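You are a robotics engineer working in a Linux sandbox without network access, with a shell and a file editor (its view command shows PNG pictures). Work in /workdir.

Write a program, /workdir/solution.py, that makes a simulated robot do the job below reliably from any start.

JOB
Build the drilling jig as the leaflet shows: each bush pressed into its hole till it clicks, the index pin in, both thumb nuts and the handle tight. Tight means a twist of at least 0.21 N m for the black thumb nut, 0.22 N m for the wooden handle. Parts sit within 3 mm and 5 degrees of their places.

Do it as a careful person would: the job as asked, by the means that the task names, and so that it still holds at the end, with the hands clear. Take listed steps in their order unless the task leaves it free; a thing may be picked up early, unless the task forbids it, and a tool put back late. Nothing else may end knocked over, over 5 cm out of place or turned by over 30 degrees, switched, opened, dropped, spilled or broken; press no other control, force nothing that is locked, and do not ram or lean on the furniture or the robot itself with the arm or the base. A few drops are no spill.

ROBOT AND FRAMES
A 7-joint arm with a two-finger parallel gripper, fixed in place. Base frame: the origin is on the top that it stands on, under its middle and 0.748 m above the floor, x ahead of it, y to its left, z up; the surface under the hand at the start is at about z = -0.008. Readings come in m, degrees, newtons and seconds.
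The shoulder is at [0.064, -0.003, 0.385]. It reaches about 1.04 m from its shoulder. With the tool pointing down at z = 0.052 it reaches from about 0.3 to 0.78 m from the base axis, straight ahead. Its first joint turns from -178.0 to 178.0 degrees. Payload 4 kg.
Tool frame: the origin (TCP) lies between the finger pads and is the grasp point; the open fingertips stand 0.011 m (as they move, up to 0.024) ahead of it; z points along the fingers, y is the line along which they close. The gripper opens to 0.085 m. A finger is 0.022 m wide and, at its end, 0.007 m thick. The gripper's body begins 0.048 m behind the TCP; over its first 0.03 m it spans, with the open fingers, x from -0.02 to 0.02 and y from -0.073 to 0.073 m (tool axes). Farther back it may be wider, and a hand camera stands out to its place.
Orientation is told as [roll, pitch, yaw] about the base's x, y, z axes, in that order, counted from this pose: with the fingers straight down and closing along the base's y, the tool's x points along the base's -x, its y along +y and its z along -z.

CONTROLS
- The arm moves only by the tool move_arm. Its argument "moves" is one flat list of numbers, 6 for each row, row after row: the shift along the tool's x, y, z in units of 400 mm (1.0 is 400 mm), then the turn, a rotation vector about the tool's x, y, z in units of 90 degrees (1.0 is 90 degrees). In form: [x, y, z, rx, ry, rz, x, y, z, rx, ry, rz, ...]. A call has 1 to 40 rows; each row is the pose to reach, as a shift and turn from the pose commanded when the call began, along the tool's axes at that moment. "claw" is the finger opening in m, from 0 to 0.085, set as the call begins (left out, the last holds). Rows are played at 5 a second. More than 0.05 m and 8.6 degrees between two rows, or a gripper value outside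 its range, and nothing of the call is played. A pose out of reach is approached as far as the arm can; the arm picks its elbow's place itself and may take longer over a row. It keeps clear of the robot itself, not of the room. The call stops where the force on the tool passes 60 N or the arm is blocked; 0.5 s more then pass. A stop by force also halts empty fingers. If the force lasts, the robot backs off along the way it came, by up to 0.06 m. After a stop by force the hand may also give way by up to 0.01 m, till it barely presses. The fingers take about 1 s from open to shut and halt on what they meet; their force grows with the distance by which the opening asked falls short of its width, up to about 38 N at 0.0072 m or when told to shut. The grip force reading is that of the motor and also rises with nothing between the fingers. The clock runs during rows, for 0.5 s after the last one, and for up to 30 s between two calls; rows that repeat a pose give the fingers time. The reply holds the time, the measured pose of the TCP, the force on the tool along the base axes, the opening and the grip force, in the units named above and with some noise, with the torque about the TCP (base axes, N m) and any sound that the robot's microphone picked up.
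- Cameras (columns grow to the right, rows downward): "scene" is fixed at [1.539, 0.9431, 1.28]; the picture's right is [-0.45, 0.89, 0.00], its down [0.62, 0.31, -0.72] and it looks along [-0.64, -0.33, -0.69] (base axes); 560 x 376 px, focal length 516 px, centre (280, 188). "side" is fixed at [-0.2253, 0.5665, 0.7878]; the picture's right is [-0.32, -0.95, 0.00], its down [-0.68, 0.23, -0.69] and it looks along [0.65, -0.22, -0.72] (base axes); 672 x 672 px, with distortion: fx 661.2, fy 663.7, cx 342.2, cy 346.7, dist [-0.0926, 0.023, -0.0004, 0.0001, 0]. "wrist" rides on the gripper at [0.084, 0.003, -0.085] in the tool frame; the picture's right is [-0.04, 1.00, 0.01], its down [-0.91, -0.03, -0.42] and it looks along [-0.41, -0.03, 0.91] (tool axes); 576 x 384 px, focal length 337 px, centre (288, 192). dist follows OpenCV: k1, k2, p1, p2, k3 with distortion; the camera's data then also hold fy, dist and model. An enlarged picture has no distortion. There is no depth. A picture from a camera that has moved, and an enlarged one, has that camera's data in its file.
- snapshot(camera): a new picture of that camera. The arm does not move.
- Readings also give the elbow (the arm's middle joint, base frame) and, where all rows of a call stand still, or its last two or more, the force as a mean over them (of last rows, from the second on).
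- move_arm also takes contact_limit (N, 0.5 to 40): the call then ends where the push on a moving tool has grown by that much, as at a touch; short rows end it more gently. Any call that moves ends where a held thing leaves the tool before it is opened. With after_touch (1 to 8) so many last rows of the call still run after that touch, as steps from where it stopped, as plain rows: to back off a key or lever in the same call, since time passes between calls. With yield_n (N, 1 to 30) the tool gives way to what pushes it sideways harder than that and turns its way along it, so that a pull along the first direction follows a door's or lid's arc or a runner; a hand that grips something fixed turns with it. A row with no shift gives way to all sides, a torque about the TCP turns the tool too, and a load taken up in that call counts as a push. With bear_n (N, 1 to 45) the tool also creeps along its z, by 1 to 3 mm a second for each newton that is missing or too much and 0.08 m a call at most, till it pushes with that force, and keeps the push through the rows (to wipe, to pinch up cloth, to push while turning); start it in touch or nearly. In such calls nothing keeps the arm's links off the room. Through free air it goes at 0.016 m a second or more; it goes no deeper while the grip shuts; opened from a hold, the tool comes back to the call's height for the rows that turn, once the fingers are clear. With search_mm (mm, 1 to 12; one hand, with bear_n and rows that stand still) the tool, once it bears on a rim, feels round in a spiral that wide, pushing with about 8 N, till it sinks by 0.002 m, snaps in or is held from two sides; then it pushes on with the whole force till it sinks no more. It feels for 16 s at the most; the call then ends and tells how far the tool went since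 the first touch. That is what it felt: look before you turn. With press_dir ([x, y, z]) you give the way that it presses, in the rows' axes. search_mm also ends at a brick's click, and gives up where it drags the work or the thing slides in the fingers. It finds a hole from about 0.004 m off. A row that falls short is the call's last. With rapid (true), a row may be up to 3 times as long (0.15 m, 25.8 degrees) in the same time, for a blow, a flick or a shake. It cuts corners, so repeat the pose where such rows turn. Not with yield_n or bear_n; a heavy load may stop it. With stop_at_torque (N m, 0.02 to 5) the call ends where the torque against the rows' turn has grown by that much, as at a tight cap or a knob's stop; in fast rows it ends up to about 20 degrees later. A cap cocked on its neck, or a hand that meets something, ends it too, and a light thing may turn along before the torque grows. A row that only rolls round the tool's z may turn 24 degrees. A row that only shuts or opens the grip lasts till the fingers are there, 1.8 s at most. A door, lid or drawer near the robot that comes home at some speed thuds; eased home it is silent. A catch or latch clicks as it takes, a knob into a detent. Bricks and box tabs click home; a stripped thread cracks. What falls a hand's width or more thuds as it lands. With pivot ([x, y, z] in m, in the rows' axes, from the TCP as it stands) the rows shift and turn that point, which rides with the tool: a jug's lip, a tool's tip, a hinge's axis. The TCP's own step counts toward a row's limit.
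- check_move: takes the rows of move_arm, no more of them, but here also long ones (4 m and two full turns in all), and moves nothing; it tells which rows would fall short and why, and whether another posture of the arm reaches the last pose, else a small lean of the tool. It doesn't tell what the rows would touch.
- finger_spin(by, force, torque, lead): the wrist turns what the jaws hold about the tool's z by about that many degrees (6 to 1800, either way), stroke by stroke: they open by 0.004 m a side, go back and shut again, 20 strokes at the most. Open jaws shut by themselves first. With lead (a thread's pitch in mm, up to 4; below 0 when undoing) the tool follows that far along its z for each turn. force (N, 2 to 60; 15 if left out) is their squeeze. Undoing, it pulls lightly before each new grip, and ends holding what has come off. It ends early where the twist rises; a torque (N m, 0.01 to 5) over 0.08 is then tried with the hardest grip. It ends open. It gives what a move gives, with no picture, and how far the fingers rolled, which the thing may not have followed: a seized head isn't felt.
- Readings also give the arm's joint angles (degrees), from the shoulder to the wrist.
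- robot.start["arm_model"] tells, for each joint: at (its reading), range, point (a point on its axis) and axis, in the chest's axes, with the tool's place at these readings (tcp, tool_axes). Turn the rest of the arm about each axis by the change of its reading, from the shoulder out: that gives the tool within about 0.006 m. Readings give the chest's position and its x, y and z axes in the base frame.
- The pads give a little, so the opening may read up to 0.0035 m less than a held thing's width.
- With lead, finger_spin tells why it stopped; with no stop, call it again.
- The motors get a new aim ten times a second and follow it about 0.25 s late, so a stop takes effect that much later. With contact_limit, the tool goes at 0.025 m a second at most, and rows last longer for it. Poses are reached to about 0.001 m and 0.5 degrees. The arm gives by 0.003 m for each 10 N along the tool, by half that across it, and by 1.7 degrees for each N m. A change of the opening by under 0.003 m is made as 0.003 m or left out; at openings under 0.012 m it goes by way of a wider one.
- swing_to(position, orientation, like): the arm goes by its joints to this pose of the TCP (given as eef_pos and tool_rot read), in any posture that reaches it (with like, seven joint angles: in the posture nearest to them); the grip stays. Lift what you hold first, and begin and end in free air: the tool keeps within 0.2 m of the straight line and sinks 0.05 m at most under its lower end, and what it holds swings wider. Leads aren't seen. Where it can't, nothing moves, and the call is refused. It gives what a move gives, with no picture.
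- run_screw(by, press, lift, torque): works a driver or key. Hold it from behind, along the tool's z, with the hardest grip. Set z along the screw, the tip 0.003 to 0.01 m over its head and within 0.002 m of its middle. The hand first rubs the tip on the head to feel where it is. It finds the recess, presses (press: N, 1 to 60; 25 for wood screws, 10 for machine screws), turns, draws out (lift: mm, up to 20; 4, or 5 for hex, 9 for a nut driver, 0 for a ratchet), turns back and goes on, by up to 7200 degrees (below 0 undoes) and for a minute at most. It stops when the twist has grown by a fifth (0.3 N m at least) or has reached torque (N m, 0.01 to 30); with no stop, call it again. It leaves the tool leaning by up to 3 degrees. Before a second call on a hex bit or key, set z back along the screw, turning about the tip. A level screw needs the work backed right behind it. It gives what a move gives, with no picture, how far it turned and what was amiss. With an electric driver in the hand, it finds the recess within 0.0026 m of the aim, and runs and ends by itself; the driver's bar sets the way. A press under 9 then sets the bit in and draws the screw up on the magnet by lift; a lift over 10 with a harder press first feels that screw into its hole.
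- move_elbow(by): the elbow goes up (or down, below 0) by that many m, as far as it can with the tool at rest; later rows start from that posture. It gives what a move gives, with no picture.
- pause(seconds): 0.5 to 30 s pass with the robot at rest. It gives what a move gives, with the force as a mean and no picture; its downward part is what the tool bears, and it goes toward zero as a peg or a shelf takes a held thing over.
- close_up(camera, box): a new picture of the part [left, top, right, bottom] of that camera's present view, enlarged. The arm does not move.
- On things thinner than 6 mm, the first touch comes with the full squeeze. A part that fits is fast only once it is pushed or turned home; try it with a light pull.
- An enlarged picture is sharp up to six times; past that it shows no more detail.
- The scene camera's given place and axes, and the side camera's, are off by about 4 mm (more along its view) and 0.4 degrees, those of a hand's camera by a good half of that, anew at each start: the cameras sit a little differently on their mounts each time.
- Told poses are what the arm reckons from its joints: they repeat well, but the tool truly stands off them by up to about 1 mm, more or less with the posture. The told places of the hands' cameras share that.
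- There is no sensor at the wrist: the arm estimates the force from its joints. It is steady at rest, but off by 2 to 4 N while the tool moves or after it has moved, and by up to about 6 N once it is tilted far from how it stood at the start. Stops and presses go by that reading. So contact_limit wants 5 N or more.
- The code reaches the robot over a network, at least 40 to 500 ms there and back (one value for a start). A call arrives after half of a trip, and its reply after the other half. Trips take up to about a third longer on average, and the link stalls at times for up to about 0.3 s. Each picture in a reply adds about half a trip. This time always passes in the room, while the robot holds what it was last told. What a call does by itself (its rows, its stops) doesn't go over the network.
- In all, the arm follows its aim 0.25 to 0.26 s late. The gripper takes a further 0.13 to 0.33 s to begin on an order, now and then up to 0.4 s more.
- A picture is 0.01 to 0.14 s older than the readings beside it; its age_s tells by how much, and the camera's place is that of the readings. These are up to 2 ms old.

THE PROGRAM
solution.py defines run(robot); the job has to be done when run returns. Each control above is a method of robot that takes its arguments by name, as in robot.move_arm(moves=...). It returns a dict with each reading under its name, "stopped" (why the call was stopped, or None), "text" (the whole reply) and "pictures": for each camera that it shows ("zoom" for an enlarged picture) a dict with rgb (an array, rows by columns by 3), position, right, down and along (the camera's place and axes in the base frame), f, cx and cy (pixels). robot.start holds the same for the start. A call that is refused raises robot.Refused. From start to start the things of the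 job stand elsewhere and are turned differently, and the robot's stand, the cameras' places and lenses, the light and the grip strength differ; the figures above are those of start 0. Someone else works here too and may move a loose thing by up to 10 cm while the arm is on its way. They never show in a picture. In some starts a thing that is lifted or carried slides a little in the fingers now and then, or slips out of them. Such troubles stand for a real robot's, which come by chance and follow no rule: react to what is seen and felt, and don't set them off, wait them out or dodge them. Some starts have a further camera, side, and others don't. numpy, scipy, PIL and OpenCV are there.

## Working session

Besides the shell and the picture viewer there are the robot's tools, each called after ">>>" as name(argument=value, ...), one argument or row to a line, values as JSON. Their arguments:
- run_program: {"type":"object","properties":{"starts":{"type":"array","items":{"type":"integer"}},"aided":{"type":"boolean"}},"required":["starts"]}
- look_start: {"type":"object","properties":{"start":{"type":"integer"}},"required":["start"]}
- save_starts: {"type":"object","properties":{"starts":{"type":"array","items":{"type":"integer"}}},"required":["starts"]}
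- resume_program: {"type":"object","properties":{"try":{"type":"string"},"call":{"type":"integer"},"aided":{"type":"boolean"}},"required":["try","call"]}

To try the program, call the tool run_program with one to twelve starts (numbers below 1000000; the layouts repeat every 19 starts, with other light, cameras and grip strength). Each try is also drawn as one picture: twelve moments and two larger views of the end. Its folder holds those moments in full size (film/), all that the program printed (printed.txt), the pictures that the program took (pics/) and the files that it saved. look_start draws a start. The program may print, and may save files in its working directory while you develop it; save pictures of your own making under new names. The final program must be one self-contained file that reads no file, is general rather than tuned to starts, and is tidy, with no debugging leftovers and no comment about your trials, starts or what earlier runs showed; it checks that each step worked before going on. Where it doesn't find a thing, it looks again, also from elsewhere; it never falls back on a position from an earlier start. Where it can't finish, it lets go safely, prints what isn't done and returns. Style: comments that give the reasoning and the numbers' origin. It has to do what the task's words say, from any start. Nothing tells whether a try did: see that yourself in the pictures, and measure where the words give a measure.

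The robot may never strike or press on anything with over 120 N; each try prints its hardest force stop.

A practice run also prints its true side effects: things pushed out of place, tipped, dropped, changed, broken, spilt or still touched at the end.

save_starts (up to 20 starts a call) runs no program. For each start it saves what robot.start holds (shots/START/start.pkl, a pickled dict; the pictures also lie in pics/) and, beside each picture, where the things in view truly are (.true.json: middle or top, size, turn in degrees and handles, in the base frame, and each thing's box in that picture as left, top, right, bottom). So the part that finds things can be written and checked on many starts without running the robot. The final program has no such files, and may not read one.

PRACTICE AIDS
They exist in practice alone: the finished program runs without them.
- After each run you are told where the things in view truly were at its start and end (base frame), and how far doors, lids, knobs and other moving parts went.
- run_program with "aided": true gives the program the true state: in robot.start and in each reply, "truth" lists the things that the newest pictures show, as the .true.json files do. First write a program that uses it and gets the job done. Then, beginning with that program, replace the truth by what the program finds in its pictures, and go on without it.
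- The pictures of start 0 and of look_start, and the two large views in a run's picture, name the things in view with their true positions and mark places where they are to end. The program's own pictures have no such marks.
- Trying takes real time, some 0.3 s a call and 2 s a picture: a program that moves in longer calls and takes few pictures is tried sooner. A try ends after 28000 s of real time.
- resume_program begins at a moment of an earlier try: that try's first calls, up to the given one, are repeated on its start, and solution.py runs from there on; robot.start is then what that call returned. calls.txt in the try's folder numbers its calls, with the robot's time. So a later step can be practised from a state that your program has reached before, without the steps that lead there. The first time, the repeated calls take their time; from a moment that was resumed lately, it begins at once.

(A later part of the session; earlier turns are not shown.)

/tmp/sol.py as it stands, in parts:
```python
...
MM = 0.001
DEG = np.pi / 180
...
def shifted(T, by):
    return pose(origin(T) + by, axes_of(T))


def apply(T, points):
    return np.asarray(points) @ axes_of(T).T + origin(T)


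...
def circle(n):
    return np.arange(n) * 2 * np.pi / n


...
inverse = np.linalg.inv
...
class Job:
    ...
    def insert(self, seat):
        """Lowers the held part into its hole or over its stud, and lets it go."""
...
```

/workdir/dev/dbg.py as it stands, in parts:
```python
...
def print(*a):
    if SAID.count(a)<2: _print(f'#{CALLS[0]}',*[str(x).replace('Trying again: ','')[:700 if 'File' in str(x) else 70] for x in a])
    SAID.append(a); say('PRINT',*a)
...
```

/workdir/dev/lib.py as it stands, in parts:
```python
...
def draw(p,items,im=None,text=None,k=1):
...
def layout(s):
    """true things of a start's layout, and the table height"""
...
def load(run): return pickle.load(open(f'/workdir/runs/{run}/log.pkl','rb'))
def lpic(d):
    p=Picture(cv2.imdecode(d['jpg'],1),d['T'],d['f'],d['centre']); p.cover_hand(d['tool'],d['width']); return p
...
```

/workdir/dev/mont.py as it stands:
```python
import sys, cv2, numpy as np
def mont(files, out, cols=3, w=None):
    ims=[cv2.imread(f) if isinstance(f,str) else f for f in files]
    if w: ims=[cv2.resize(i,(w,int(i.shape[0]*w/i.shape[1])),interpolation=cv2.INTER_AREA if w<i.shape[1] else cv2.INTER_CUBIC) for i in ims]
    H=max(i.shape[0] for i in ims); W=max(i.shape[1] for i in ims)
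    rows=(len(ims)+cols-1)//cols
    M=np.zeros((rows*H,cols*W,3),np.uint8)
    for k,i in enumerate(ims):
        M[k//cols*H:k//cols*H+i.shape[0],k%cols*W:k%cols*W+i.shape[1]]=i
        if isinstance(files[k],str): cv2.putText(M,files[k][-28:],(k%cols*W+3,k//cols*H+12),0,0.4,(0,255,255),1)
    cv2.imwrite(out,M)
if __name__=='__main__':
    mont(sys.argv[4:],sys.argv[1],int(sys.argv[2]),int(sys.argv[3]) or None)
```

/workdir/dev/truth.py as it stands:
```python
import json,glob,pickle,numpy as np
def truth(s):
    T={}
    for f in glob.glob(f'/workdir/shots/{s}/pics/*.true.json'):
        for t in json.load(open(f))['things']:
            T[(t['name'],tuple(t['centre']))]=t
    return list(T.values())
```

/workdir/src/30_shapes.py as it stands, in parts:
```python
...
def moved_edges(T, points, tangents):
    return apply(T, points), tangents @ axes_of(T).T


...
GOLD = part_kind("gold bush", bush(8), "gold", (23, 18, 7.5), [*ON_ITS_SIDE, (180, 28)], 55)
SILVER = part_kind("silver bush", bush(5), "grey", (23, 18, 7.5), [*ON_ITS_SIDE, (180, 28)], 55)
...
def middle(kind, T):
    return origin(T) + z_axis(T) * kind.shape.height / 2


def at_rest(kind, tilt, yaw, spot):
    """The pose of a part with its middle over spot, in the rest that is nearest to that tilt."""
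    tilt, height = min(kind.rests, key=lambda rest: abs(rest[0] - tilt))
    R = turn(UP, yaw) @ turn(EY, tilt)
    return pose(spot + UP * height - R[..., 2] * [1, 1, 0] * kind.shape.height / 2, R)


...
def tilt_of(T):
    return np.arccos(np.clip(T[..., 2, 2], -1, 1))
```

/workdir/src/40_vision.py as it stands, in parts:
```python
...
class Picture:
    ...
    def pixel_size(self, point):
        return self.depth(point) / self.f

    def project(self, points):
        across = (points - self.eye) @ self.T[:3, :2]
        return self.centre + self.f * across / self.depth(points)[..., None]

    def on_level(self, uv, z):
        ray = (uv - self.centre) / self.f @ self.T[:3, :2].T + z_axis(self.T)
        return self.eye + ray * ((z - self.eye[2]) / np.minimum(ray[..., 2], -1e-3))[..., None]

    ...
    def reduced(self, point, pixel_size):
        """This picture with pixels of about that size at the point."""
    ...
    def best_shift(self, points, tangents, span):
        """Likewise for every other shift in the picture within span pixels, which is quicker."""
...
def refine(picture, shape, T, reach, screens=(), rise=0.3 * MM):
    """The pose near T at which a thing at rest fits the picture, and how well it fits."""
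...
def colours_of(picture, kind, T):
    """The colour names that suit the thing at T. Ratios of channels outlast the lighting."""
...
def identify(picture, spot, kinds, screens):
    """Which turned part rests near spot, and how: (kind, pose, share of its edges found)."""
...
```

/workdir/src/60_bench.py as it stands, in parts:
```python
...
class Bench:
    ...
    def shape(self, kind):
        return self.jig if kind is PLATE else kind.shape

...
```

```bash
cd /workdir && cat src/70_handling.py src/80_job.py
```

```text
# ---------------------------------------------------------------------------
# Taking parts up and putting them down.
# ---------------------------------------------------------------------------

LET_GO = 7 * MM  # by which the fingers open to let a part go
SECOND_GRIP = 30.0  # the cost of having to put a part down and take it anew


@dataclass
class Grasp:
    cost: float
    way: np.ndarray
    opening: float
    hold: np.ndarray
    width: float


class Hand:
    def __init__(self, bench):
        self.bench, self.arm = bench, bench.arm

    def seat_ways(self, seat, holds):
        """For each hold, the ways that bring the part down into its seat, from all sides."""
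        kind, plate = seat.kind, self.bench.the(PLATE).T
        sides = pose(axes=turn(UP, circle(2 if kind is FENCE else 24)))
        home = plate @ seat.T @ sides @ inverse(holds)[..., None, :, :]
        tools = kept_above(home, kind.grip_width, plate[2, 3] + seat.floor)
        # They begin where the part clears the mouth and, later, the empty fingers the part.
        under_mouth = seat.mouth - seat.T[2, 3] - (tools - home)[..., 2, 3]
        under_top = (plate @ seat.T)[2, 3] + kind.shape.height - tip_height(home, kind.grip_width)
        return descents(tools, np.maximum(under_mouth, under_top + THREAD * seat.screwed) + 14 * MM, 0)

    def seat_costs(self, seat, holds):
        """How awkward it is to fit a part in each of these holds."""
        costs = np.full(len(holds), SECOND_GRIP)
        fitting = lean_of(holds) < (seat.kind.max_lean + 1 * DEG if seat else 0)
        if fitting.any():
            ways = self.seat_ways(seat, holds[fitting])
            _, cost = self.bench.room().rate(np.concatenate(ways),
                                             hand_balls(seat.kind.grip_width + LET_GO), self.arm.q)
            costs[fitting] = cost.reshape(len(ways), -1).min(1) + 6 * lean_of(holds[fitting]) ** 2
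        return costs.clip(0, SECOND_GRIP)

    def plan(self, thing, seat):
        """The best grasp of a part, if possible one in which it can go straight to the seat.

        A lying part is taken with the tool leaning toward its shank; leaning the other way
        then stands it up. Where the arm has no room for that, it may be taken askew, for the
        jaws turn it as they shut, or by its ends.
        """
        kind, bench = thing.kind, self.bench
        lying, inverted = (abs(tilt_of(thing.T) - tilt) < 0.8 for tilt in (np.pi / 2, np.pi))
        skews = np.array([0, -12, 12, -25, 25] if lying else range(0, 180, 15)) * DEG
        room = Room(bench.table, bench.solids(thing) + placed(kind.shape.solids, thing.T))
        grasps = []
        for endwise in (False, True)[:1 + lying]:
            holds, width = holds_of(kind, thing.T, endwise)
            turns = skews[:1 if endwise or kind is FENCE else None]
            turned = [slid(thing.T, np.r_[0, 0, 0, a], apply(thing.T, UP * kind.grip_at)) for a in turns]
            tools = np.array(turned)[:, None] @ inverse(holds)
            dislike = (self.seat_costs(seat, holds) + 6 * (lean_of(tools) - inverted * 45 * DEG) ** 2
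                       + lying * 10 * np.abs(turns)[:, None] + 4 * endwise).ravel()
            ways = descents(np.concatenate(tools), 45 * MM, 20 * MM, 0)
            for opening in np.minimum(width + np.array([24, 12, 6]) * MM, FULL_OPENING):
                cost = room.rate(ways, hand_balls(opening), self.arm.q)[1] + dislike
                best = cost.argmin()
                grasps.append(Grasp(cost[best], ways[best], opening, holds[best % len(holds)], width))
        return min(grasps, key=lambda grasp: grasp.cost)

    def take(self, thing, seat=None):
        """Picks a part up. Tells whether it is held so that it can go to the seat."""
        arm, bench = self.arm, self.bench
        thing = bench.inspect(thing)
        kind, seen_at, grasp = thing.kind, thing.T, self.plan(thing, seat)
        if np.isinf(grasp.cost):
            if seat:
                self.make_room(thing)
            raise Setback(f"the hand cannot get at the {kind.name}")
        bench.go(grasp.way[None], grasp.opening)
        # A last look, since it may have been moved meanwhile.
        bench.check(thing, arm.picture(middle(kind, thing.T), 25 * MM + kind.shape.radius))
        way = shifted(grasp.way, middle(kind, thing.T) - middle(kind, seen_at))
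        arm.settle(way[0])
        if not arm.move(way[-1], 0.02, TOUCH) and norm(origin(arm.T - way[-1])) > 2 * MM:
            raise Setback(f"the hand met something on its way down to the {kind.name}")
        arm.set_opening(0)
        if abs(arm.width - grasp.width + 1 * MM) > 3.5 * MM:  # the pads give a little
            arm.set_opening(grasp.opening)
            raise Setback(f"the fingers did not shut squarely on the {kind.name}")
        arm.load = Thing(kind, inverse(arm.T) @ way[-1] @ grasp.hold)
        arm.load.T[1, 3] = grasp.hold[1, 3]  # the jaws have centred it
        bench.forget(thing)
        bench.rise()
        return grasp.cost < SECOND_GRIP

    def make_room(self, thing):
        """Moves the nearest other part away from a part that is hemmed in."""
        def distance(other):
            return min(solid.distance(middle(thing.kind, thing.T))
                       for solid in placed(other.kind.shape.solids, other.T))

        near = [other for other in self.bench.things
                if other is not thing and other.kind.grip_width and distance(other) < 0.05]
        if near:
            self.take(min(near, key=distance))
            self.put_down()

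    def check_hold(self):
        """Measures how the part sits in the fingers. Returns how far that is from before."""
        arm, load = self.arm, self.arm.load
        size = max(load.kind.shape.radius, load.kind.shape.height / 2)
        picture = arm.picture(middle(load.kind, arm.T @ load.T), size + 14 * MM)
        hold, share = track_in_hand(picture, arm.T, load.kind, load.T)
        if share < STILL_THERE:
            raise Setback(f"the {load.kind.name} is not seen where it was in the fingers")
        corners = load.kind.shape.solids[0].corners()
        change, load.T = norm(apply(hold, corners) - apply(load.T, corners)).max(), hold
        return change

    def let_go(self):
        self.arm.load = None
        self.arm.set_opening(min(self.arm.width + LET_GO, FULL_OPENING))

    def put_down(self, seat=None):
        """Lays the part in an open place, if possible so that the next grasp suits the seat."""
        arm, bench, kind = self.arm, self.bench, self.arm.load.kind
        spots = bench.rng.dirichlet(np.full(len(bench.ground), 2 / len(bench.ground)), 400) @ bench.ground
        spots[:, 2] = bench.table
        room = bench.room()
        merit = (room.solid_gap(spots[:, None], 0.1)
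                 - (np.abs(norm((spots - SHOULDER)[:, :2]) - 0.52) - 0.08).clip(0))
        tilts = {SPACER: [0], FENCE: [0], NUT: [0, np.pi / 2]}.get(kind, [np.pi / 2])
        rests = np.array([at_rest(kind, tilt, yaw, spot) @ pose(axes=turn(UP, flip))
                          for spot in spots[np.argsort(-merit)[:24:4]]
                          for tilt in tilts for yaw in circle(12) for flip in circle(2)])
        crowded = room.solid_gap(ball_centres(rests, load_balls(kind, pose())), 0) < 10 * MM
        head_outward = (z_axis(rests) * unit(origin(rests) - SHOULDER)).sum(1)
        dislike = np.where(crowded, np.inf, 0) + 3 * tilt_of(rests) + 2 * head_outward
        opening = min(arm.width + LET_GO, FULL_OPENING)
        # Where the hand cannot lean far enough, the part is set down aslant and tips the rest.
        for aslant in np.array([0, -10, 10, -20, 20, -35, 35, -50, 50, -90, 90]) * DEG:
            parts = rests @ pose(axes=turn(EY, aslant))
            lowest = ball_centres(parts, load_balls(kind, pose()))[..., 2].min(1, keepdims=True)
            parts = shifted(parts, UP * (bench.table - lowest) * (aslant != 0))
            tools = kept_above(parts @ inverse(arm.load.T), arm.width, bench.table)
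            ways = descents(tools, 45 * MM, 0)
            cost = room.rate(ways, hand_balls(opening), arm.q)[1] + dislike
            if np.isfinite(cost).any():
                break
        choices = np.argsort(cost)[:np.isfinite(cost).sum().clip(1, 8)]
        best = next((k for k in choices if not seat
                     or self.plan(Thing(kind, rests[k]), seat).cost < SECOND_GRIP), choices[0])
        bench.go(ways[[best]], opening, cost[best])
        arm.move(shifted(tools[best], UP * 8 * MM), 0.02, TOUCH)
        arm.move(shifted(tools[best], -UP * 0.5 * MM), CREEP, TOUCH)
        self.let_go()
        bench.things.insert(0, Thing(kind, rests[best]))  # first, so that it is taken next


# ---------------------------------------------------------------------------
# The job.
# ---------------------------------------------------------------------------

TRIES = 10  # for each step
PRESS = 54.0  # N; a push fit takes up to 45 N, and the arm stops by itself at 60 N
TORQUE = 0.4  # N m; nearly twice what counts as tight, since the reading is rough
SEATED = 1.5 * MM  # half of what the job allows


class Job:
    def __init__(self, robot):
        self.arm = Arm(robot)
        self.bench = Bench(self.arm)
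        self.hand = Hand(self.bench)
        self.seats = []

    def build(self):
        bench = self.bench
        self.persist(bench.calibrate)
        bench.search([LEAFLET, PLATE])
        self.persist(bench.feel_table)
        self.seats = seats_for(self.persist(bench.read_leaflet))
        bench.search([seat.kind for seat in self.seats] + [BLOCK], rounds=1)
        for seat in self.seats:
            self.persist(self.assemble, seat)

    def persist(self, step, *arguments):
        """Does a step, and after a setback again from the state that this has left."""
        for _ in range(TRIES - 1):
            try:
                return step(*arguments)
            except Setback as setback:
                print(f"Trying again: {setback}.")
        return step(*arguments)

    def assemble(self, seat):
        """Puts a part in its seat, makes it fast, and feels that it is home."""
        if not seat.filled:
            self.fetch(seat)
            self.insert(seat)
        proud = self.feel(seat)
        if seat.screwed and not seat.fast:
            self.tighten(seat, proud)
            proud = self.feel(seat)
        elif seat.kind in (GOLD, SILVER) or proud > SEATED / 2 and not seat.screwed:
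            proud = self.press(seat)
        if proud > SEATED:
            seat.fast = False
            raise Setback(f"{seat.name} stands {proud / MM:.1f} mm too high")
        self.note(seat, filled=True, done=True)

    def note(self, seat, filled, done=False):
        seat.filled, seat.done = filled, done
        self.bench.jig = jig_shape(self.seats)

    def fetch(self, seat):
        if self.arm.load:
            self.hand.put_down(seat)
        if seat.screwed:
            self.bring_within_reach()
        for _ in range(4):  # a part that is upside down takes three grips
            if self.hand.take(self.bench.the(seat.kind), seat):
                return
            self.hand.put_down(seat)
        raise Setback(f"no grip suits {seat.name}")

    def aim(self, seat):
        """Measures the jig round a seat from where the hand is, and returns the seat's pose."""
        plate = self.bench.the(PLATE)
        point = apply(plate.T, np.r_[origin(seat.T)[:2], PLATE_TOP])
        self.bench.check(plate, self.arm.picture(point, 0.06 if seat.in_hole else 0.15))
        return plate.T @ seat.T

    def insert(self, seat):
        """Lowers the held part into its hole or over its stud, and lets it go."""
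        arm, bench, hand = self.arm, self.bench, self.hand
        hand.check_hold()
        for _ in range(3):  # again if the part has slid on the way
            bench.go(hand.seat_ways(seat, arm.load.T), seat.kind.grip_width + LET_GO)
            if hand.check_hold() < 3 * MM:
                break
        # The rim guides a part in from about 1 mm off, though it may stop the first push.
        # The least sure is where the part sits along the pads, so that is tried farthest.
        for nudge in 1.1 * MM * np.array([(0, 0), (1, 0), (-1, 0), (0, 1), (0, -1), (2, 0), (-2, 0)]):
            mouth = self.aim(seat)[2, 3] - seat.T[2, 3] + seat.mouth
            ends = hand.seat_ways(seat, arm.load.T)[:, -1]
            end = ends[np.argmax((axes_of(ends) * axes_of(arm.T)).sum((1, 2)))]
            end = shifted(end, nudge @ [np.cross(end[:3, 1], UP), end[:3, 1]])
            arm.settle(shifted(end, UP * (mouth - (end @ arm.load.T)[2, 3] + 3.5 * MM)))
            for least in (-5 * MM, 0.7 * MM, 1.5 * MM, 3 * MM):
                depth = mouth - (arm.T @ arm.load.T)[2, 3]
                if depth < least or depth > 3 * MM and seat.screwed:
                    break
                if arm.shift(UP * (end - arm.T)[2, 3], CREEP, TOUCH):
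                    break
            if mouth - (arm.T @ arm.load.T)[2, 3] > 3 * MM:
                hand.let_go()
                return self.note(seat, filled=True)
            bench.rise()
            hand.check_hold()
        raise Setback(f"{seat.name} does not go in")

    def height_felt(self, seat):
        """How far the fingertips are above the top of a part that is home."""
        top = self.bench.table + seat.T[2, 3] + seat.kind.shape.height
        return tip_height(self.arm.T, self.arm.width) - top

    def feel(self, seat):
        """Touches the part from above, astride of a stud that stands out of it."""
        arm, top = self.arm, UP * seat.kind.shape.height
        point = apply(self.bench.the(PLATE).T @ seat.T, top)
        astride = seat.kind in (FENCE, SPACER)
        self.bench.hover(point, (45 if astride else 25) * MM, astride * 14 * MM)
        arm.shift(apply(self.aim(seat), top) - point)
        if arm.shift(-UP * (self.height_felt(seat) + 6 * MM), CREEP, TOUCH):
            self.note(seat, filled=False)
            raise Setback(f"{seat.name} is not there")
        return self.height_felt(seat)

    def press(self, seat):
        """Pushes on in steps of about 6 N (the arm gives 1 mm for 2 N) until the part clicks."""
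        arm, needs_click = self.arm, seat.kind in (GOLD, SILVER)
        arm.sounds = ""
        for _ in range(25):
            left = (PRESS if seat.in_hole else 20) - arm.force[2]
            if left < 2 or "snap" in arm.sounds or not arm.shift(-UP * min(3, left / 3) * MM, CREEP):
                break
        arm.call("pause", seconds=0.5)
        seat.fast |= "snap" in arm.sounds
        arm.shift(UP * (arm.force[2] / 2 + 4) * MM, 0.04)
        arm.shift(-UP * 15 * MM, CREEP, TOUCH)
        if needs_click and not seat.fast:
            raise Setback(f"{seat.name} did not click")
        return self.height_felt(seat)

    def tighten(self, seat, proud):
        """Spins a nut or the handle down with the tool upright, centred anew every two turns."""
        arm, kind = self.arm, seat.kind
        centre = apply(self.bench.the(PLATE).T @ seat.T, UP * kind.grip_at)
        tools, _ = pinches(centre, kind.grip_depth, kind.grip_width, circle(12), [0])
        tool = tools[self.bench.go(descents(tools, 45 * MM, 0), kind.grip_width + 12 * MM)]
        tool = shifted(tool, apply(self.aim(seat), UP * kind.grip_at) - centre)
        for _ in range(7):
            arm.move(pose(origin(tool) + UP * max(proud, 0), axes_of(arm.T)), 0.025, TOUCH)
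            reply = arm.call("finger_spin", by=720, force=15, torque=TORQUE, lead=PITCH / MM)
            proud -= reply["fingers rolled"] / 360 * PITCH
            if "torque asked" in arm.stopped:
                seat.fast = True
                return
        raise Setback(f"{seat.name} does not get tight")

    def bring_within_reach(self):
        pass

    def finish(self):
        """Lets go safely, takes the hand clear and tells what is not done."""
        for _ in range(3):
            with suppress(Setback):
                if self.arm.load:
                    self.hand.put_down()
        with suppress(Setback):
            self.bench.rise()
            self.arm.shift(UP * 0.05)
        left = [seat.name for seat in self.seats if not seat.done]
        if left or not self.seats:
            print(f"Not done: {', '.join(left) or 'all of the jig'}.")
        else:
            print("The jig is built.")


def run(robot):
    job = Job(robot)
    try:
        job.build()
    except (Setback, Missing) as reason:
        print(f"Giving up: {reason}.")
    job.finish()
```

```bash
cd /workdir && cat dev/dbg.py dev/t_job.py dev/lib.py dev/show.py dev/lg.sh dev/ed.py dev/build.sh dev/ev_plan.py; ls runs
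```

```text
# ======== debug hooks ========
import pickle, time, functools, traceback, io
np.set_printoptions(suppress=True, linewidth=220, precision=2)
PICS=[]; DEPTH=[0]; CALLS=[0]; NOW=[0.]; EVENTS=[]
def brief(v):
    if isinstance(v,Kind): return v.name
    if isinstance(v,Thing): return f'<{v.kind.name} {brief(v.T)}>'
    if isinstance(v,Picture): return f'pic{getattr(v,"no","?")}'
    if isinstance(v,np.ndarray):
        if v.shape==(4,4):
            t=tilt_of(v)/DEG
            return f'{np.round(origin(v)*1000,1)} t{t:.1f} y{bearing(v[:,0] if t<20 or t>160 else v[:,2])/DEG:.1f}'
        if v.shape==(3,): return str(np.round(v*1000,1))
        if v.shape==(7,): return str(np.round(v/DEG))
        return f'arr{v.shape}'
    if isinstance(v,(float,np.floating)): return f'{v:.4g}'
    if isinstance(v,(tuple,list)):
        if v and isinstance(v[0],Solid): return '-'
        if v is TURNED_KINDS: return 'all'
        return '('+', '.join(brief(x) for x in v[:9])+')'
    if isinstance(v,dict): return '{'+', '.join(f'{brief(k)}:{brief(x)}' for k,x in v.items())+'}'
    if isinstance(v,(str,int,bool,np.bool_,type(None))): return str(v)
    return getattr(v,'name',type(v).__name__)
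LOGF=io.StringIO()
def say(*a): _print(f'{NOW[0]:7.1f} #{CALLS[0]:<4d}'+' '*DEPTH[0],*a,file=LOGF)
import builtins; _print=builtins.print
SAID=[]
def print(*a):
    if SAID.count(a)<2: _print(f'#{CALLS[0]}',*[str(x).replace('Trying again: ','')[:700 if 'File' in str(x) else 70] for x in a])
    SAID.append(a); say('PRINT',*a)
def trace(owner,name,enter=True,when=None):
    f=owner[name] if isinstance(owner,dict) else getattr(owner,name)
    @functools.wraps(f)
    def g(*a,**k):
        sig=name+'('+', '.join([brief(x) for x in a[0 if isinstance(owner,dict) else 1:]]+[f'{n}={brief(x)}' for n,x in k.items()])+')'
        if enter: say(sig)
        DEPTH[0]+=1; t=time.process_time()
        try: r=f(*a,**k)
        except Setback as e:
            DEPTH[0]-=1; say('!!',name if enter else sig,e); raise
        DEPTH[0]-=1
        if (not enter or r is not None) and (when is None or when(r)): say('=' if enter else sig+' =',brief(r),f'[{time.process_time()-t:.1f}s]')
        return r
    if isinstance(owner,dict): owner[name]=g
    else: setattr(owner,name,g)
STD=('t','eef_pos','tool_rot','contact_force','ft_torque','gripper_width','grip_force','stopped','text','pictures','truth','joint angles','elbow','chest position','chest axes','arm_model',"joints allow a turn about the tool's z of",'mean force')
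class Proxy:
    def __init__(s,r): s._r=r; s.start=r.start; s.Refused=r.Refused; s.truth=None
    def __getattr__(s,n):
        def f(**k):
            if time.time()-T0>LIMIT: raise TimeoutError('debug time cap')
            try: r=getattr(s._r,n)(**k)
            except s.Refused as e: say('REFUSED',n,e,'from',brief(BENCH[0].arm.q),'to',np.round(k.get('like',0))); raise
            CALLS[0]+=1; NOW[0]=r.get('t',NOW[0]); s.truth=r.get('truth')
            extra={a:b for a,b in r.items() if a not in STD and not a.startswith('stopped')}
            if 'eef_pos' in r and (r['stopped'] or extra or 'contact_limit' in k or VERBOSE or n=='finger_spin' or norm(np.array(r['contact_force']))>9):
                say('   .',n,{a:b for a,b in k.items() if a not in('moves','position','orientation','like')},np.array(r['eef_pos'])*1000,'F',r['contact_force'],'Tz',r['ft_torque'][2],'w',r['gripper_width'],(r['stopped'] or '')[:70],extra or '')
            return r
        return f
VERBOSE=False; T0=time.time(); LIMIT=1900
_picture=Arm.picture
def _pic(self,point=None,radius=1.0):
    p=_picture(self,point,radius); p.no=len(PICS)
    who=traceback.extract_stack(limit=2)[0].name
    PICS.append(dict(jpg=cv2.imencode('.png',p.rgb.astype(np.uint8))[1],T=p.T,f=p.f,centre=p.centre,tool=self.T,q=self.q,width=self.width,point=point,who=who,call=CALLS[0],truth=self.robot.truth,
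        load=self.load and (self.load.kind.name,self.load.T),things=[(t.kind.name,t.T.copy()) for t in BENCH[0].things],table=BENCH[0].table,err=self.camera_error))
    return p
Arm.picture=_pic
BENCH=[None]
_binit=Bench.__init__
def _bi(self,arm): _binit(self,arm); BENCH[0]=self
Bench.__init__=_bi
G=globals()
for n in('calibrate','read_leaflet','view'): trace(Bench,n)
trace(G,'identify',False); trace(G,'find_flat',False,lambda r:r[1]>.6)
def guarded(body):
    def run(robot):
        t=time.time()
        try: body(Proxy(robot))
        except TimeoutError: print('TIME CAP')
        except Exception: print(traceback.format_exc()[-700:])
        finally:
            b=BENCH[0]; e=b.arm.camera_error
            say('camera error',origin(e)*1000,Rotation.from_matrix(axes_of(e)).as_rotvec()/DEG,'table',b.table*1000)
            for th in b.things: say('  ',th.kind.name,brief(middle(th.kind,th.T)),brief(th.T))
            print('real',round(time.time()-t),'cpu',round(time.process_time()),'pics',len(PICS)); open('log.txt','w').write(LOGF.getvalue())
            pickle.dump(dict(pics=PICS,things=[(t.kind.name,t.T) for t in b.things],err=e,table=b.table),open('log.pkl','wb'))
    return run
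for n in('inspect','feel_table','search'): trace(Bench,n,n!='search',(lambda r:False) if n=='search' else None)
for n in('take','put_down','make_room'): trace(Hand,n)
for n in('assemble','insert','feel','press','tighten','bring_within_reach'): trace(Job,n)
trace(Hand,'plan',False)
def _delta(name,k):
    f=G[name]
    def g(*a):
        r=f(*a); d=Rotation.from_matrix(axes_of(r[0])@axes_of(a[k]).T).as_rotvec()/DEG
        say(name,brief(a[0]),type(a[1]).__name__[:4],'d',(origin(r[0])-origin(a[k]))*1e3,d if k==3 else round(d[2],2),f'share {r[1]:.2f}'); return r
    G[name]=g
_delta('track',2); _delta('track_in_hand',3)
_brief=brief
def brief(v): return f'grasp {v.cost:.1f} lean {lean_of(v.way[-1])/DEG:.0f} o{v.opening*1e3:.0f} w{v.width*1e3:.0f} hold {_brief(v.hold)}' if isinstance(v,Grasp) else _brief(v)
_lg=Hand.let_go
SEAT=[None]
_aim=Job.aim
def _aim2(self,seat): SEAT[:]=[self,seat]; return _aim(self,seat)
Job.aim=_aim2
def _letgo(self):
    P=self.bench.all(PLATE)
    if P and self.arm.load and traceback.extract_stack(limit=2)[0].name=='insert':
        seat=SEAT[1]; X=self.arm.T@self.arm.load.T; d=origin(X)-origin(P[0].T@seat.T); y=self.arm.T[:3,1]
        say('LETGO',seat.kind.name,'along,across,up',np.array([d@np.cross(y,UP),d@y,d[2]])*1e3,'cam slant',round(lean_of(self.arm.T@self.arm.told_mount)/DEG),'F',np.array([self.arm.force@np.cross(y,UP),self.arm.force@y]))
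    _lg(self)
Hand.let_go=_letgo
run=guarded(run)
import glob,sys,pickle,time,json
sys.path.insert(0,'/workdir/dev')
open('/tmp/sol.py','w').write(''.join(open(f).read() for f in sorted(glob.glob('/workdir/src/*.py'))))
sys.path.insert(0,'/tmp')
import sol
from sol import *
from mont import mont
np.set_printoptions(suppress=True,linewidth=200,precision=3)
def pic(d): return Picture(d['rgb'],pose(d['position'],Rotation.from_matrix(np.c_[d['right'],d['down'],d['along']]).as_matrix()),d['f'],(d['cx']-.5,d['cy']-.5))
def draw(p,items,im=None,text=None,k=1):
    if im is None:
        im=p.rgb[...,::-1].astype(np.uint8).copy(); cv2.drawContours(im,cv2.findContours(p.covered,cv2.RETR_LIST,cv2.CHAIN_APPROX_NONE)[0],-1,(255,80,0),1)
        if k!=1: im=cv2.resize(im,None,fx=k,fy=k,interpolation=cv2.INTER_AREA if k<1 else cv2.INTER_CUBIC)
    for shape,T in items:
        if T is None: continue
        for u in (p.project(apply(T,seen_edges(p,shape,T,())[0]))+.5)*k-.5: cv2.circle(im,tuple(int(x) for x in np.rint(u*16)),12,(0,255,0),-1,cv2.LINE_AA,4)
    if text: cv2.putText(im,text,(3,14),0,.45,(255,0,0),1,cv2.LINE_AA)
    return im
import os
from truth import truth
NAMES={'jig':PLATE,'red':PIN,'bee':FENCE,'alu':SPACER,'gol':GOLD,'sil':SILVER,'bla':NUT,'woo':HANDLE,'dri':BLOCK,'lea':LEAFLET}
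KIND={k.name:k for k in NAMES.values()}
def layout(s):
    """true things of a start's layout, and the table height"""
    s%=19; T={}
    for d in os.listdir('/workdir/shots'):
        if int(d)%19==s:
            for t in truth(int(d)): T[(t['name'],tuple(np.round(t['centre'][:2],2)) if t['name'][:3] not in('dri','lea','jig','bee') else 0)]=t
    table=[t for t in T.values() if t['name'][:3]=='jig'][0]['foot_top_z'][0]; out=[]
    for t in T.values():
        k=NAMES[t['name'][:3]]; spot=np.r_[t['centre'][:2],table]; yaw=t['yaw']*DEG
        if k is LEAFLET: P=pose(spot,turn(UP,yaw))@pose((0,-.0965,0))
        elif k is BLOCK and t['tilt']==90: P=pose(spot,turn(UP,yaw+np.pi/2))@BLOCK.shape.sides[2][0]
        elif k in FLAT_KINDS: P=pose(spot,turn(UP,yaw))
        else: P=at_rest(k,t['tilt']*DEG,yaw+np.pi,spot)
        if not any(o.kind is k and norm(origin(o.T)-origin(P))<.01 for o in out): out.append(Thing(k,P))
    return out,table
def load(run): return pickle.load(open(f'/workdir/runs/{run}/log.pkl','rb'))
def lpic(d):
    p=Picture(cv2.imdecode(d['jpg'],1),d['T'],d['f'],d['centre']); p.cover_hand(d['tool'],d['width']); return p
class FakeArm:
    T=np.eye(4); load=None; q=np.array([0,30,0,90,0,60,0])*DEG; width=.085
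    balls=Arm.balls
def bench_of(things,table):
    b=Bench(FakeArm()); b.things=[t if isinstance(t,Thing) else Thing(KIND[t[0]],t[1]) for t in things]; b.table=table; return b
"""show.py run[:i,j,k|who] ... : logged pictures with what the program believed"""
import sys; sys.path.insert(0,'/workdir/dev')
from lib import *
ims=[]
for a in sys.argv[1:]:
    run,sel=a.split(':'); L=load(run); P=L['pics']
    idx=[]
    for s in sel.split(','):
        if s[0]=='#': lo,hi=map(int,s[1:].split('-')); idx+=[i for i,d in enumerate(P) if lo<=d['call']<=hi]
        elif s[0].isdigit(): r=list(map(int,s.split('-'))); idx+=range(r[0],r[-1]+1)
        else: idx+=[i for i,d in enumerate(P) if d['who']==s]
    for i in idx:
        d=P[i]; p=lpic(d); n=P[min(i+1,len(P)-1)]
        items=[(jig_shape([]) if k=='jig plate' else KIND[k].shape,T) for k,T in n['things']]
        if d['load']: l=n['load'] or d['load']; items.append((KIND[l[0]].shape,d['tool']@l[1]))
        ims.append(draw(p,[] if os.environ.get('BARE') else items,text=f"{run} {i} #{d['call']} {d['who']}"))
mont(ims,'/workdir/view/a.png',min(len(ims),3 if len(ims)<10 else 4),None if len(ims)<10 else 480)
#!/bin/bash
# lg.sh run lo hi [exclude regex]
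awk -F'#' -v lo=$2 -v hi=$3 '{split($2,a," "); if (a[1]>=lo && a[1]<=hi) print}' /workdir/runs/$1/log.txt | grep -Ev "${4:-ZZZ}" | sed -e 's/the force on the tool changed.*aske/force/' -e "s/{'contact_limit': 6.0}/L/" -e 's/  */ /g' | grep -v "!! \(assemble\|take\|insert\|inspect\)" | cut -c1-190
def sub(f,a,b):
    f='/workdir/'+f; s=open(f).read(); assert s.count(a)==1,(f,a[:60],s.count(a)); open(f,'w').write(s.replace(a,b))
def between(f,a,z,b):
    """replace from a up to (not including) z; z=None: to the end"""
    f='/workdir/'+f; s=open(f).read(); assert s.count(a)==1,(f,a[:60],s.count(a)); i=s.index(a); j=len(s) if z is None else s.index(z,i+1); open(f,'w').write(s[:i]+b+s[j:])
#!/bin/bash
cd /workdir; cat src/*.py "$@" > solution.py
"""offline: plan every pick of every layout from the true poses"""
import os; os.environ['OMP_NUM_THREADS']=os.environ['OPENBLAS_NUM_THREADS']='1'
import sys; sys.path.insert(0,'/workdir/dev')
from lib import *
from multiprocessing import Pool
def one(s):
    th,table=layout(s); b=bench_of(th,table); h=Hand(b); seats=seats_for([PIN,GOLD,GOLD]+[SILVER]*4+[GOLD]); out=[]; t=time.time()
    if not b.all(LEAFLET): b.things.append(Thing(LEAFLET,pose((-3,0,0))))
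    for seat in seats:
        if not b.all(seat.kind): out.append('?'); continue
        thing=b.all(seat.kind)[0]; g=h.plan(thing,seat); b.forget(thing)
        sk=np.arccos(np.clip((g.way[-1]@g.hold)[:3,2]@thing.T[:3,2],-1,1))/DEG
        out.append(f"{seat.kind.name[:2]}{g.cost:.0f}/{lean_of(g.way[-1])/DEG:.0f}"+(f'/o{(g.opening-g.width)*1e3:.0f}' if g.opening-g.width<.02 else '')+(f'/s{sk:.0f}' if sk>3 else '')+('/E' if g.width!=seat.kind.grip_width else '')+(f'@{norm((origin(thing.T)-SHOULDER)[:2]):.2f}' if g.cost>30 else ''))
        seat.filled=seat.done=True; b.jig=jig_shape(seats)
    return f'{s} [{time.time()-t:.0f}s] '+' '.join(out)
if __name__=='__main__':
    for r in Pool(2).imap(one,[int(a) for a in sys.argv[1:]] or range(19)): print(r,flush=True)
002_start1
004_start1
005_start1
006_start1
007_start0
008_start0
009_start0
010_start0
010_start18
011_start1005
011_start1006
011_start11
011_start12
011_start2
011_start3
011_start4
011_start6
012_start0
012_start1
012_start13
013_start0
013_start1
013_start13
013_start14
013_start4
```

```bash
cd /workdir && dev/lg.sh 013_start14 60 120 | head -70; tail -25 runs/013_start14/log.txt | cut -c1-150
```

```text
 102.8 #60 identify(pic34, [ 377.9 -148.2 -2.5], all, -) = (silver bush, [ 389.9 -149.4 6.5] t90.0 y-86.3, 0.6019) [0.9s]
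 102.8 #61 identify(pic35, [425.5 -5.4 -2.5], all, -) = (silver bush, [391.7 -5.7 6.6] t90.0 y2.6, 0.6465) [1.0s]
 102.8 #62 identify(pic36, [274.3 -27.8 -2.5], all, -) = (silver bush, [310. -12. 3.5] t79.4 y-171.7, 0.7028) [1.0s]
 102.8 #63 identify(pic37, [629.9 -23.6 -2.5], all, -) = (silver bush, [599.9 -4.6 3.4] t79.4 y-4.0, 0.4609) [0.9s]
 102.8 #64 identify(pic38, [235.1 -15.2 -2.5], all, -) = (silver bush, [271.3 -9.2 3.5] t79.4 y-171.6, 0.6796) [0.9s]
 102.8 #65 identify(pic39, [534.7 -11. -2.5], all, -) = (silver bush, [518.9 6. 3.4] t79.4 y-0.7, 0.6558) [1.0s]
 102.8 #66 identify(pic40, [162.3 -26.4 -2.5], all, -) = (silver bush, [137.9 -18.2 3.4] t79.4 y0.2, 0.5001) [0.8s]
 102.8 #67 identify(pic41, [ 354.1 -174.8 -2.5], all, -) = (silver bush, [ 366. -144.9 3.4] t79.4 y-107.2, 0.4443) [0.9s]
 102.8 #68 identify(pic42, [ 629.9 -104.8 -2.5], all, -) = (silver bush, [612.3 -82.5 3.4] t79.4 y-71.3, 0.4169) [0.8s]
 102.8 #69 identify(pic43, [629.9 -76.8 -2.5], all, -) = (None, None, 0) [0.9s]
 102.8 #70 identify(pic44, [373.7 -89.4 -2.5], all, -) = (None, None, 0) [1.0s]
 102.8 #71 identify(pic45, [ 310.7 -176.2 -2.5], all, -) = (silver bush, [ 308.4 -183. 6.5] t90.0 y93.8, 0.4404) [1.0s]
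 102.8 #72 identify(pic46, [ 615.9 -158. -2.5], all, -) = (silver bush, [ 624.1 -133.4 6.5] t90.0 y-86.4, 0.5997) [0.9s]
 102.8 #72 view([ 69.3 239.8 -2.5], 0.42, (20, 30, 10, -15))
 131.1 #75 find_flat(pic47, leaflet, Flat, -0.002469, arr(70, 2, 2), -) = ([-207.1 96.5 -5.8] t0.0 y94.2, 0.7079, 0.432) [0.4s]
 131.1 #76 identify(pic48, [-348.3 221.2 -2.5], all, -) = (None, None, 0) [0.6s]
 131.1 #77 identify(pic49, [-348.3 425.6 -2.5], all, -) = (gold bush, [-324.5 401.7 6.5] t90.0 y77.2, 0.5477) [0.8s]
 131.1 #78 identify(pic50, [-204.1 403.2 -2.5], all, -) = (gold bush, [-200.1 422.1 6.5] t90.0 y-101.5, 0.6141) [0.7s]
 131.1 #79 identify(pic51, [-296.5 394.8 -2.5], all, -) = (gold bush, [-297.6 396.7 3.4] t79.4 y81.2, 0.4221) [0.7s]
 131.1 #80 identify(pic52, [-255.9 383.6 -2.5], all, -) = (gold bush, [-242.8 385.9 6.5] t90.0 y78.4, 0.4868) [0.8s]
 131.1 #81 identify(pic53, [-176.1 210. -2.5], all, -) = (silver bush, [-173. 217.4 6.5] t90.0 y-71.4, 0.448) [0.9s]
 131.1 #82 identify(pic54, [-197.1 368.2 -2.5], all, -) = (None, None, 0) [0.8s]
 131.1 #83 identify(pic55, [-325.9 142.8 -2.5], all, -) = (None, None, 0) [0.8s]
 131.1 #84 identify(pic56, [-348.3 380.8 -2.5], all, -) = (None, None, 0) [0.8s]
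 131.1 #84 view([ 193.5 -199.5 -2.5], 0.42, (20, 30, 10, -15))
 151.8 #89 find_flat(pic57, leaflet, Flat, -0.002469, arr(70, 2, 2), -) = ([ 496.8 -170.6 -2.4] t0.0 y3.9, 0.8385, 0.1154) [0.3s]
 151.8 #90 identify(pic58, [ 373.2 -132.9 -2.5], all, -) = (silver bush, [ 376.5 -151.3 3.4] t79.4 y70.0, 0.4183) [0.8s]
 151.8 #91 identify(pic59, [ -67.8 -264.5 -2.5], all, -) = (silver bush, [ -64.7 -260.7 3.4] t79.4 y81.7, 0.5706) [0.9s]
 151.8 #92 identify(pic60, [299. -1.3 -2.5], all, -) = (silver bush, [312.9 10.6 3.4] t79.4 y167.4, 0.519) [0.8s]
 151.8 #93 identify(pic61, [359.2 5.7 -2.5], all, -) = (None, None, 0) [0.8s]
 151.8 #94 identify(pic62, [ 139.4 -274.3 -2.5], all, -) = (gold bush, [ 136.1 -256. 6.5] t90.0 y-89.0, 0.5093) [0.8s]
 151.8 #95 identify(pic63, [-126.6 -233.7 -2.5], all, -) = (silver bush, [-135.4 -206.9 6.5] t90.0 y-89.2, 0.5031) [0.8s]
 151.8 #96 identify(pic64, [ 61. -237.9 -2.5], all, -) = (gold bush, [ 61.9 -223.9 6.5] t90.0 y-109.3, 0.5939) [0.8s]
 151.8 #97 identify(pic65, [ 35.8 -281.3 -2.5], all, -) = (silver bush, [ 17.8 -281.4 6.6] t90.0 y73.6, 0.5045) [0.9s]
 151.8 #98 identify(pic66, [ -6.2 -257.5 -2.5], all, -) = (thumb nut, [ 23.6 -272.6 12.1] t90.0 y74.0, 0.6013) [1.0s]
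 151.8 #99 identify(pic67, [446. 2.9 -2.5], all, -) = (silver bush, [448.9 9.6 3.4] t79.4 y-18.3, 0.4932) [0.8s]
 151.8 #100 identify(pic68, [ 369. -177.7 -2.5], all, -) = (silver bush, [ 373. -177.9 6.5] t90.0 y-96.5, 0.4459) [0.9s]
 151.8 #101 identify(pic69, [ 300.4 -176.3 -2.5], all, -) = (silver bush, [ 288.6 -181.8 6.5] t90.0 y-81.0, 0.4655) [0.8s]
 151.8 #102 identify(pic70, [ 289.2 -135.7 -2.5], all, -) = (None, None, 0) [0.8s]
 151.8 #103 identify(pic71, [430.6 -34.9 -2.5], all, -) = (None, None, 0) [0.9s]
 151.8 #104 identify(pic72, [285. -75.5 -2.5], all, -) = (None, None, 0) [0.8s]
 151.8 #105 identify(pic73, [286.4 -99.3 -2.5], all, -) = (None, None, 0) [0.9s]
 151.8 #105 view([801. 209.5 -2.5], 0.42, (20, 30, 10, -15))
 183.2 #110 identify(pic75, [725.4 363.7 -2.5], all, -) = (silver bush, [711.8 354.4 6.5] t90.0 y42.8, 0.9495) [0.8s]
 183.2 #111 identify(pic76, [817.8 248.9 -2.5], all, -) = (silver bush, [835.5 227.9 3.4] t79.4 y113.3, 0.4908) [0.8s]
 183.2 #112 identify(pic77, [764.6 227.9 -2.5], all, -) = (silver bush, [775.4 203.5 3.4] t79.4 y113.0, 0.5049) [0.9s]
 183.2 #113 identify(pic78, [726.8 213.9 -2.5], all, -) = (silver bush, [731.4 185.7 3.4] t79.4 y111.5, 0.5003) [0.9s]
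 183.2 #114 identify(pic79, [687.6 272.7 -2.5], all, -) = (silver bush, [666.3 248.7 3.4] t79.4 y21.9, 0.5194) [1.0s]
 183.2 #115 identify(pic80, [837.4 348.3 -2.5], all, -) = (None, None, 0) [0.9s]
 183.2 #115 assemble(the gold bush in hole 2)
 183.2 #115 take(<gold bush [749.3 102.8 6.5] t90.0 y75.8>, the gold bush in hole 2)
 183.2 #115 inspect(<gold bush [749.3 102.8 6.5] t90.0 y75.8>)
 183.2 #115 view([752.8 116.3 6.5], 0.22, (30, 20, 40, 10, -15, 50, -30), of=<gold bush [749.3 102.8 6.5] t90.0 y75.8>)
 183.2 #115 !! view the arm cannot get there
 183.2 #115 PRINT Trying again: the arm cannot get there.
 183.2 #115 assemble(the gold bush in hole 2)
 183.2 #115 take(<gold bush [749.3 102.8 6.5] t90.0 y75.8>, the gold bush in hole 2)
 183.2 #115 inspect(<gold bush [749.3 102.8 6.5] t90.0 y75.8>)
 183.2 #115 view([752.8 116.3 6.5], 0.22, (30, 20, 40, 10, -15, 50, -30), of=<gold bush [749.3 102.8 6.5] t90.0 y75.8>)
 183.2 #115 !! view the arm cannot get there
 183.2 #115 PRINT Trying again: the arm cannot get there.
 183.2 #115 assemble(the gold bush in hole 2)
 183.2 #115 take(<gold bush [749.3 102.8 6.5] t90.0 y75.8>, the gold bush in hole 2)
 183.2 #115 inspect(<gold bush [749.3 102.8 6.5] t90.0 y75.8>)
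 183.2 #115 view([752.8 116.3 6.5], 0.22, (30, 20, 40, 10, -15, 50, -30), of=<gold bush [749.3 102.8 6.5] t90.0 y75.8>)
 183.2 #115 !! view the arm cannot get there
 183.2 #115 PRINT Trying again: the arm cannot get there.
 183.2 #115 assemble(the gold bush in hole 2)
 183.2 #115 take(<gold bush [749.3 102.8 6.5] t90.0 y75.8>, the gold bush in hole 2)
 183.2 #115 inspect(<gold bush [749.3 102.8 6.5] t90.0 y75.8>)
  183.2 #115     !! view the arm cannot get there
  183.2 #115    !! inspect the arm cannot get there
  183.2 #115   !! take the arm cannot get there
  183.2 #115  !! assemble the arm cannot get there
  183.2 #115  PRINT Giving up: the arm cannot get there.
  193.4 #116     . move_arm {} [749.5 180.1 354.8] F [-1.4, -0.2, 0.0] Tz -0.1 w 0.0852  {'out of reach, approached as far as the arm can': 'row 3 (ro
  193.4 #116  PRINT Not done: the gold bush in hole 2, the gold bush in hole 3, the gold bush in hole 8, the silver bush in hole 4, the silver bush in
  193.4 #116  camera error [-0.12 -0.87 -1.81] [0.05 0.05 0.08] table -2.4685674210075255
  193.4 #116     fence [450.6  83.6   6.1] [450.6  83.6  -2.9] t0.0 y13.0
  193.4 #116     jig plate [477.9 218.2   9.9] [477.9 218.2  -2.1] t0.0 y176.5
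  193.4 #116     drilled block [408.9  97.7  79.8] [406.5 108.5  79.8] t90.0 y-77.1
  193.4 #116     handle [216.5  70.3  15.1] [190.9  53.8   9.2] t79.0 y32.9
  193.4 #116     thumb nut [245.7 304.2   6.5] [245.7 304.2  -2.5] t0.0 y-4.5
  193.4 #116     spacer [ 63.5 245.2   1.5] [ 63.5 245.2  -2.5] t0.0 y-0.0
  193.4 #116     gold bush [752.8 116.3   6.5] [749.3 102.8   6.5] t90.0 y75.8
  193.4 #116     gold bush [546.2 327.6   6.5] [532.5 324.8   6.5] t90.0 y11.5
  193.4 #116     gold bush [708.   71.7   6.5] [697.7  62.2   6.5] t90.0 y42.3
  193.4 #116     silver bush [632.   60.1   6.5] [634.3  73.9   6.5] t90.0 y-99.7
  193.4 #116     silver bush [451.7 388.4   6.5] [438.7 393.4   6.5] t90.0 y-21.0
  193.4 #116     thumb nut [574.9 379.7   6.5] [574.9 379.7  -2.5] t0.0 y-3.5
  193.4 #116     spacer [490.2 352.    1.5] [490.2 352.   -2.5] t0.0 y-1.3
  193.4 #116     silver bush [740.7  32.7   6.5] [754.7  33.7   6.5] t90.0 y-175.9
  193.4 #116     index pin [650.3 159.4  17.5] [650.3 159.4  -2.5] t0.0 y-2.2
  193.4 #116     silver bush [722.1 363.9   6.5] [711.8 354.4   6.5] t90.0 y42.8
  193.4 #116  PRINT real 197 cpu 73 pics 81
```

```bash
cd /workdir && grep -n "identify(pic[0-9]*, \[5[0-4].\.. 4[5-9]" runs/013_start4/log.txt | cut -c1-200 | head -20; grep PRINT runs/013_start4/log.txt | head; python3 -c "
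import sys; sys.path.insert(0,'dev')
from lib import *
for s in (4,14):
    th,t=layout(s)
    print(s,t)
    for x in th: print(' ',x.kind.name,middle(x.kind,x.T),round(tilt_of(x.T)/DEG))
"
```

```text
51:   76.7 #51    identify(pic27, [523.7 475.   -8.5], all, -) = (silver bush, [516.1 487.4  -2.6] t79.4 y-52.7, 0.7682) [1.0s]
 1197.9 #747   PRINT Giving up: no gold bush is to be seen.
 1210.5 #748   PRINT Not done: the gold bush in hole 8, the silver bush in hole 4, the silver bush in hole 5, the silver bush in hole 6, the silver bush in hole 7, the index pin in hole 1, the fence on the studs, the spacer on the left stud, the spacer on the right stud, the thumb nut on the left stud, the thumb nut on the right stud, the handle on the middle stud.
 1210.5 #748   PRINT real 1123 cpu 437 pics 463
4 -0.008
  jig plate [0.55  0.131 0.004] 0
  index pin [0.521 0.385 0.012] 0
  fence [0.628 0.056 0.001] 0
  spacer [ 0.247 -0.147 -0.004] 0
  spacer [ 0.344  0.018 -0.004] 0
  gold bush [0.731 0.507 0.001] 90
  gold bush [0.365 0.154 0.001] 90
  silver bush [0.754 0.206 0.001] 90
  silver bush [0.856 0.28  0.001] 90
  silver bush [0.515 0.243 0.001] 90
  silver bush [0.921 0.317 0.001] 90
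  gold bush [0.525 0.477 0.001] 90
  thumb nut [ 0.506 -0.088  0.001] 0
  thumb nut [ 0.468 -0.165  0.001] 0
  handle [ 0.414 -0.06   0.01 ] 79
  drilled block [0.691 0.348 0.003] 0
  leaflet [0.658 0.008 0.125] 0
14 -0.002
  jig plate [0.478 0.218 0.01 ] 0
  index pin [0.648 0.159 0.018] 0
  fence [0.452 0.082 0.007] 0
  spacer [0.489 0.352 0.002] 0
  spacer [0.065 0.245 0.002] 0
  gold bush [0.752 0.117 0.007] 90
  gold bush [0.707 0.072 0.007] 90
  silver bush [0.721 0.364 0.007] 90
  silver bush [0.631 0.06  0.007] 90
  silver bush [0.74  0.033 0.007] 90
  silver bush [0.451 0.389 0.007] 90
  gold bush [0.545 0.328 0.007] 90
  thumb nut [0.574 0.38  0.007] 0
  thumb nut [0.247 0.304 0.007] 0
  handle [0.218 0.07  0.016] 79
  leaflet [0.491 0.022 0.131] 0
```

```bash
cd /workdir && python3 dev/show.py 013_start4:27 && cp view/a.png view/b.png; ls runs/013_start14 runs/013_start14/film; python3 - <<'E'
import sys; sys.path.insert(0,'dev')
from lib import *
L=load('013_start4'); d=L['pics'][27]; p=lpic(d)
T=at_rest(GOLD,np.pi/2,-52*DEG,np.array([.525,.477,-.0085]))
for k in (GOLD,SILVER):
    print(identify(p,np.array([.5237,.475,-.0085]),[k],()))
print(colours_of(p,GOLD,T))
E
```

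```text
runs/013_start14:
calls.txt
film
film.png
log.pkl
log.txt
pics
printed.txt
solution.py

runs/013_start14/film:
00_0s.png
01_17s.png
02_28s.png
03_47s.png
04_62s.png
05_81s.png
06_97s.png
07_115s.png
08_128s.png
09_153s.png
10_170s.png
11_194s.png
(Kind(name='gold bush', shape=<sol.Turned object at 0x7fd635b7f110>, colour='gold', grip_at=np.float64(0.023), grip_width=np.float64(0.018000000000000002), grip_depth=np.float64(0.0075), rests=array([[0.   , 0.   ],
       [1.386, 0.006],
       [1.571, 0.009],
       [3.142, 0.028]]), max_lean=0.9599310885968813), array([[-0.   , -0.732, -0.681,  0.536],
       [ 0.   , -0.681,  0.732,  0.469],
       [-1.   ,  0.   ,  0.   ,  0.   ],
       [ 0.   ,  0.   ,  0.   ,  1.   ]]), 0.6011025309562683)
(Kind(name='silver bush', shape=<sol.Turned object at 0x7fd635b7f250>, colour='grey', grip_at=np.float64(0.023), grip_width=np.float64(0.018000000000000002), grip_depth=np.float64(0.0075), rests=array([[0.   , 0.   ],
       [1.386, 0.006],
       [1.571, 0.009],
       [3.142, 0.028]]), max_lean=0.9599310885968813), array([[ 0.111,  0.795,  0.596,  0.516],
       [-0.146,  0.606, -0.782,  0.487],
       [-0.983,  0.   ,  0.184, -0.003],
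       [ 0.   ,  0.   ,  0.   ,  1.   ]]), 0.7622895836830139)
{'', 'wood'}
```

View /workdir/view/b.png

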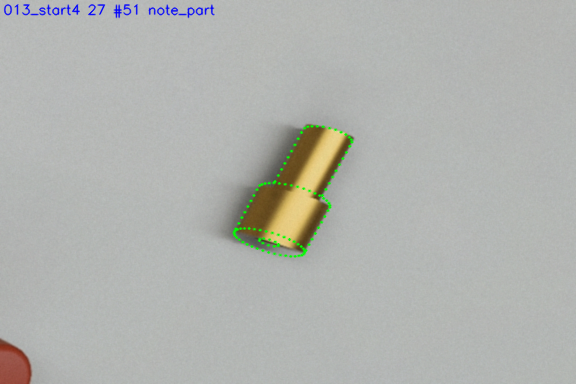

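```bash
cd /workdir && python3 - <<'E'
import sys; sys.path.insert(0,'dev')
from lib import *
L=load('013_start4'); d=L['pics'][27]; p0=lpic(d); spot=np.array([.5237,.475,-.0085])
picture=p0.reduced(spot,.27*MM); print(picture.size,picture.pixel_size(spot),picture.grain)
ims=[]
for tilt in (79.4*DEG,90*DEG):
  for yaw in circle(40):
    kind=GOLD
    T = at_rest(kind, tilt, yaw, spot)
    edges = moved_edges(T, *kind.shape.edges(apply(inverse(T), picture.eye)))
    span = 8 * MM + max(kind.shape.radius, kind.shape.height / 3)
    evidence, shift = picture.best_shift(*edges, int(span / picture.pixel_size(spot)))
    centre = middle(kind, T)
    moved = picture.on_level(picture.project(centre) + shift, centre[2])
    T=shifted(T,moved-centre)
    T2,sh=refine(picture,kind.shape,T,1.6*MM)
    if evidence>12: print(round(tilt/DEG),round(yaw/DEG),round(evidence,1),colours_of(picture,kind,T),round(sh,2),colours_of(picture,kind,T2))
    if sh>.75: ims.append(draw(picture,[(kind.shape,T2)],k=2)[200:600,400:800])
mont(ims,'view/a.png',3)
T=T2
E
```

```text
[576 384] 0.0002697586561653575 1.9490299224853516
90 315 23.4 {'', 'wood'} 0.9 {'', 'wood', 'gold'}
```

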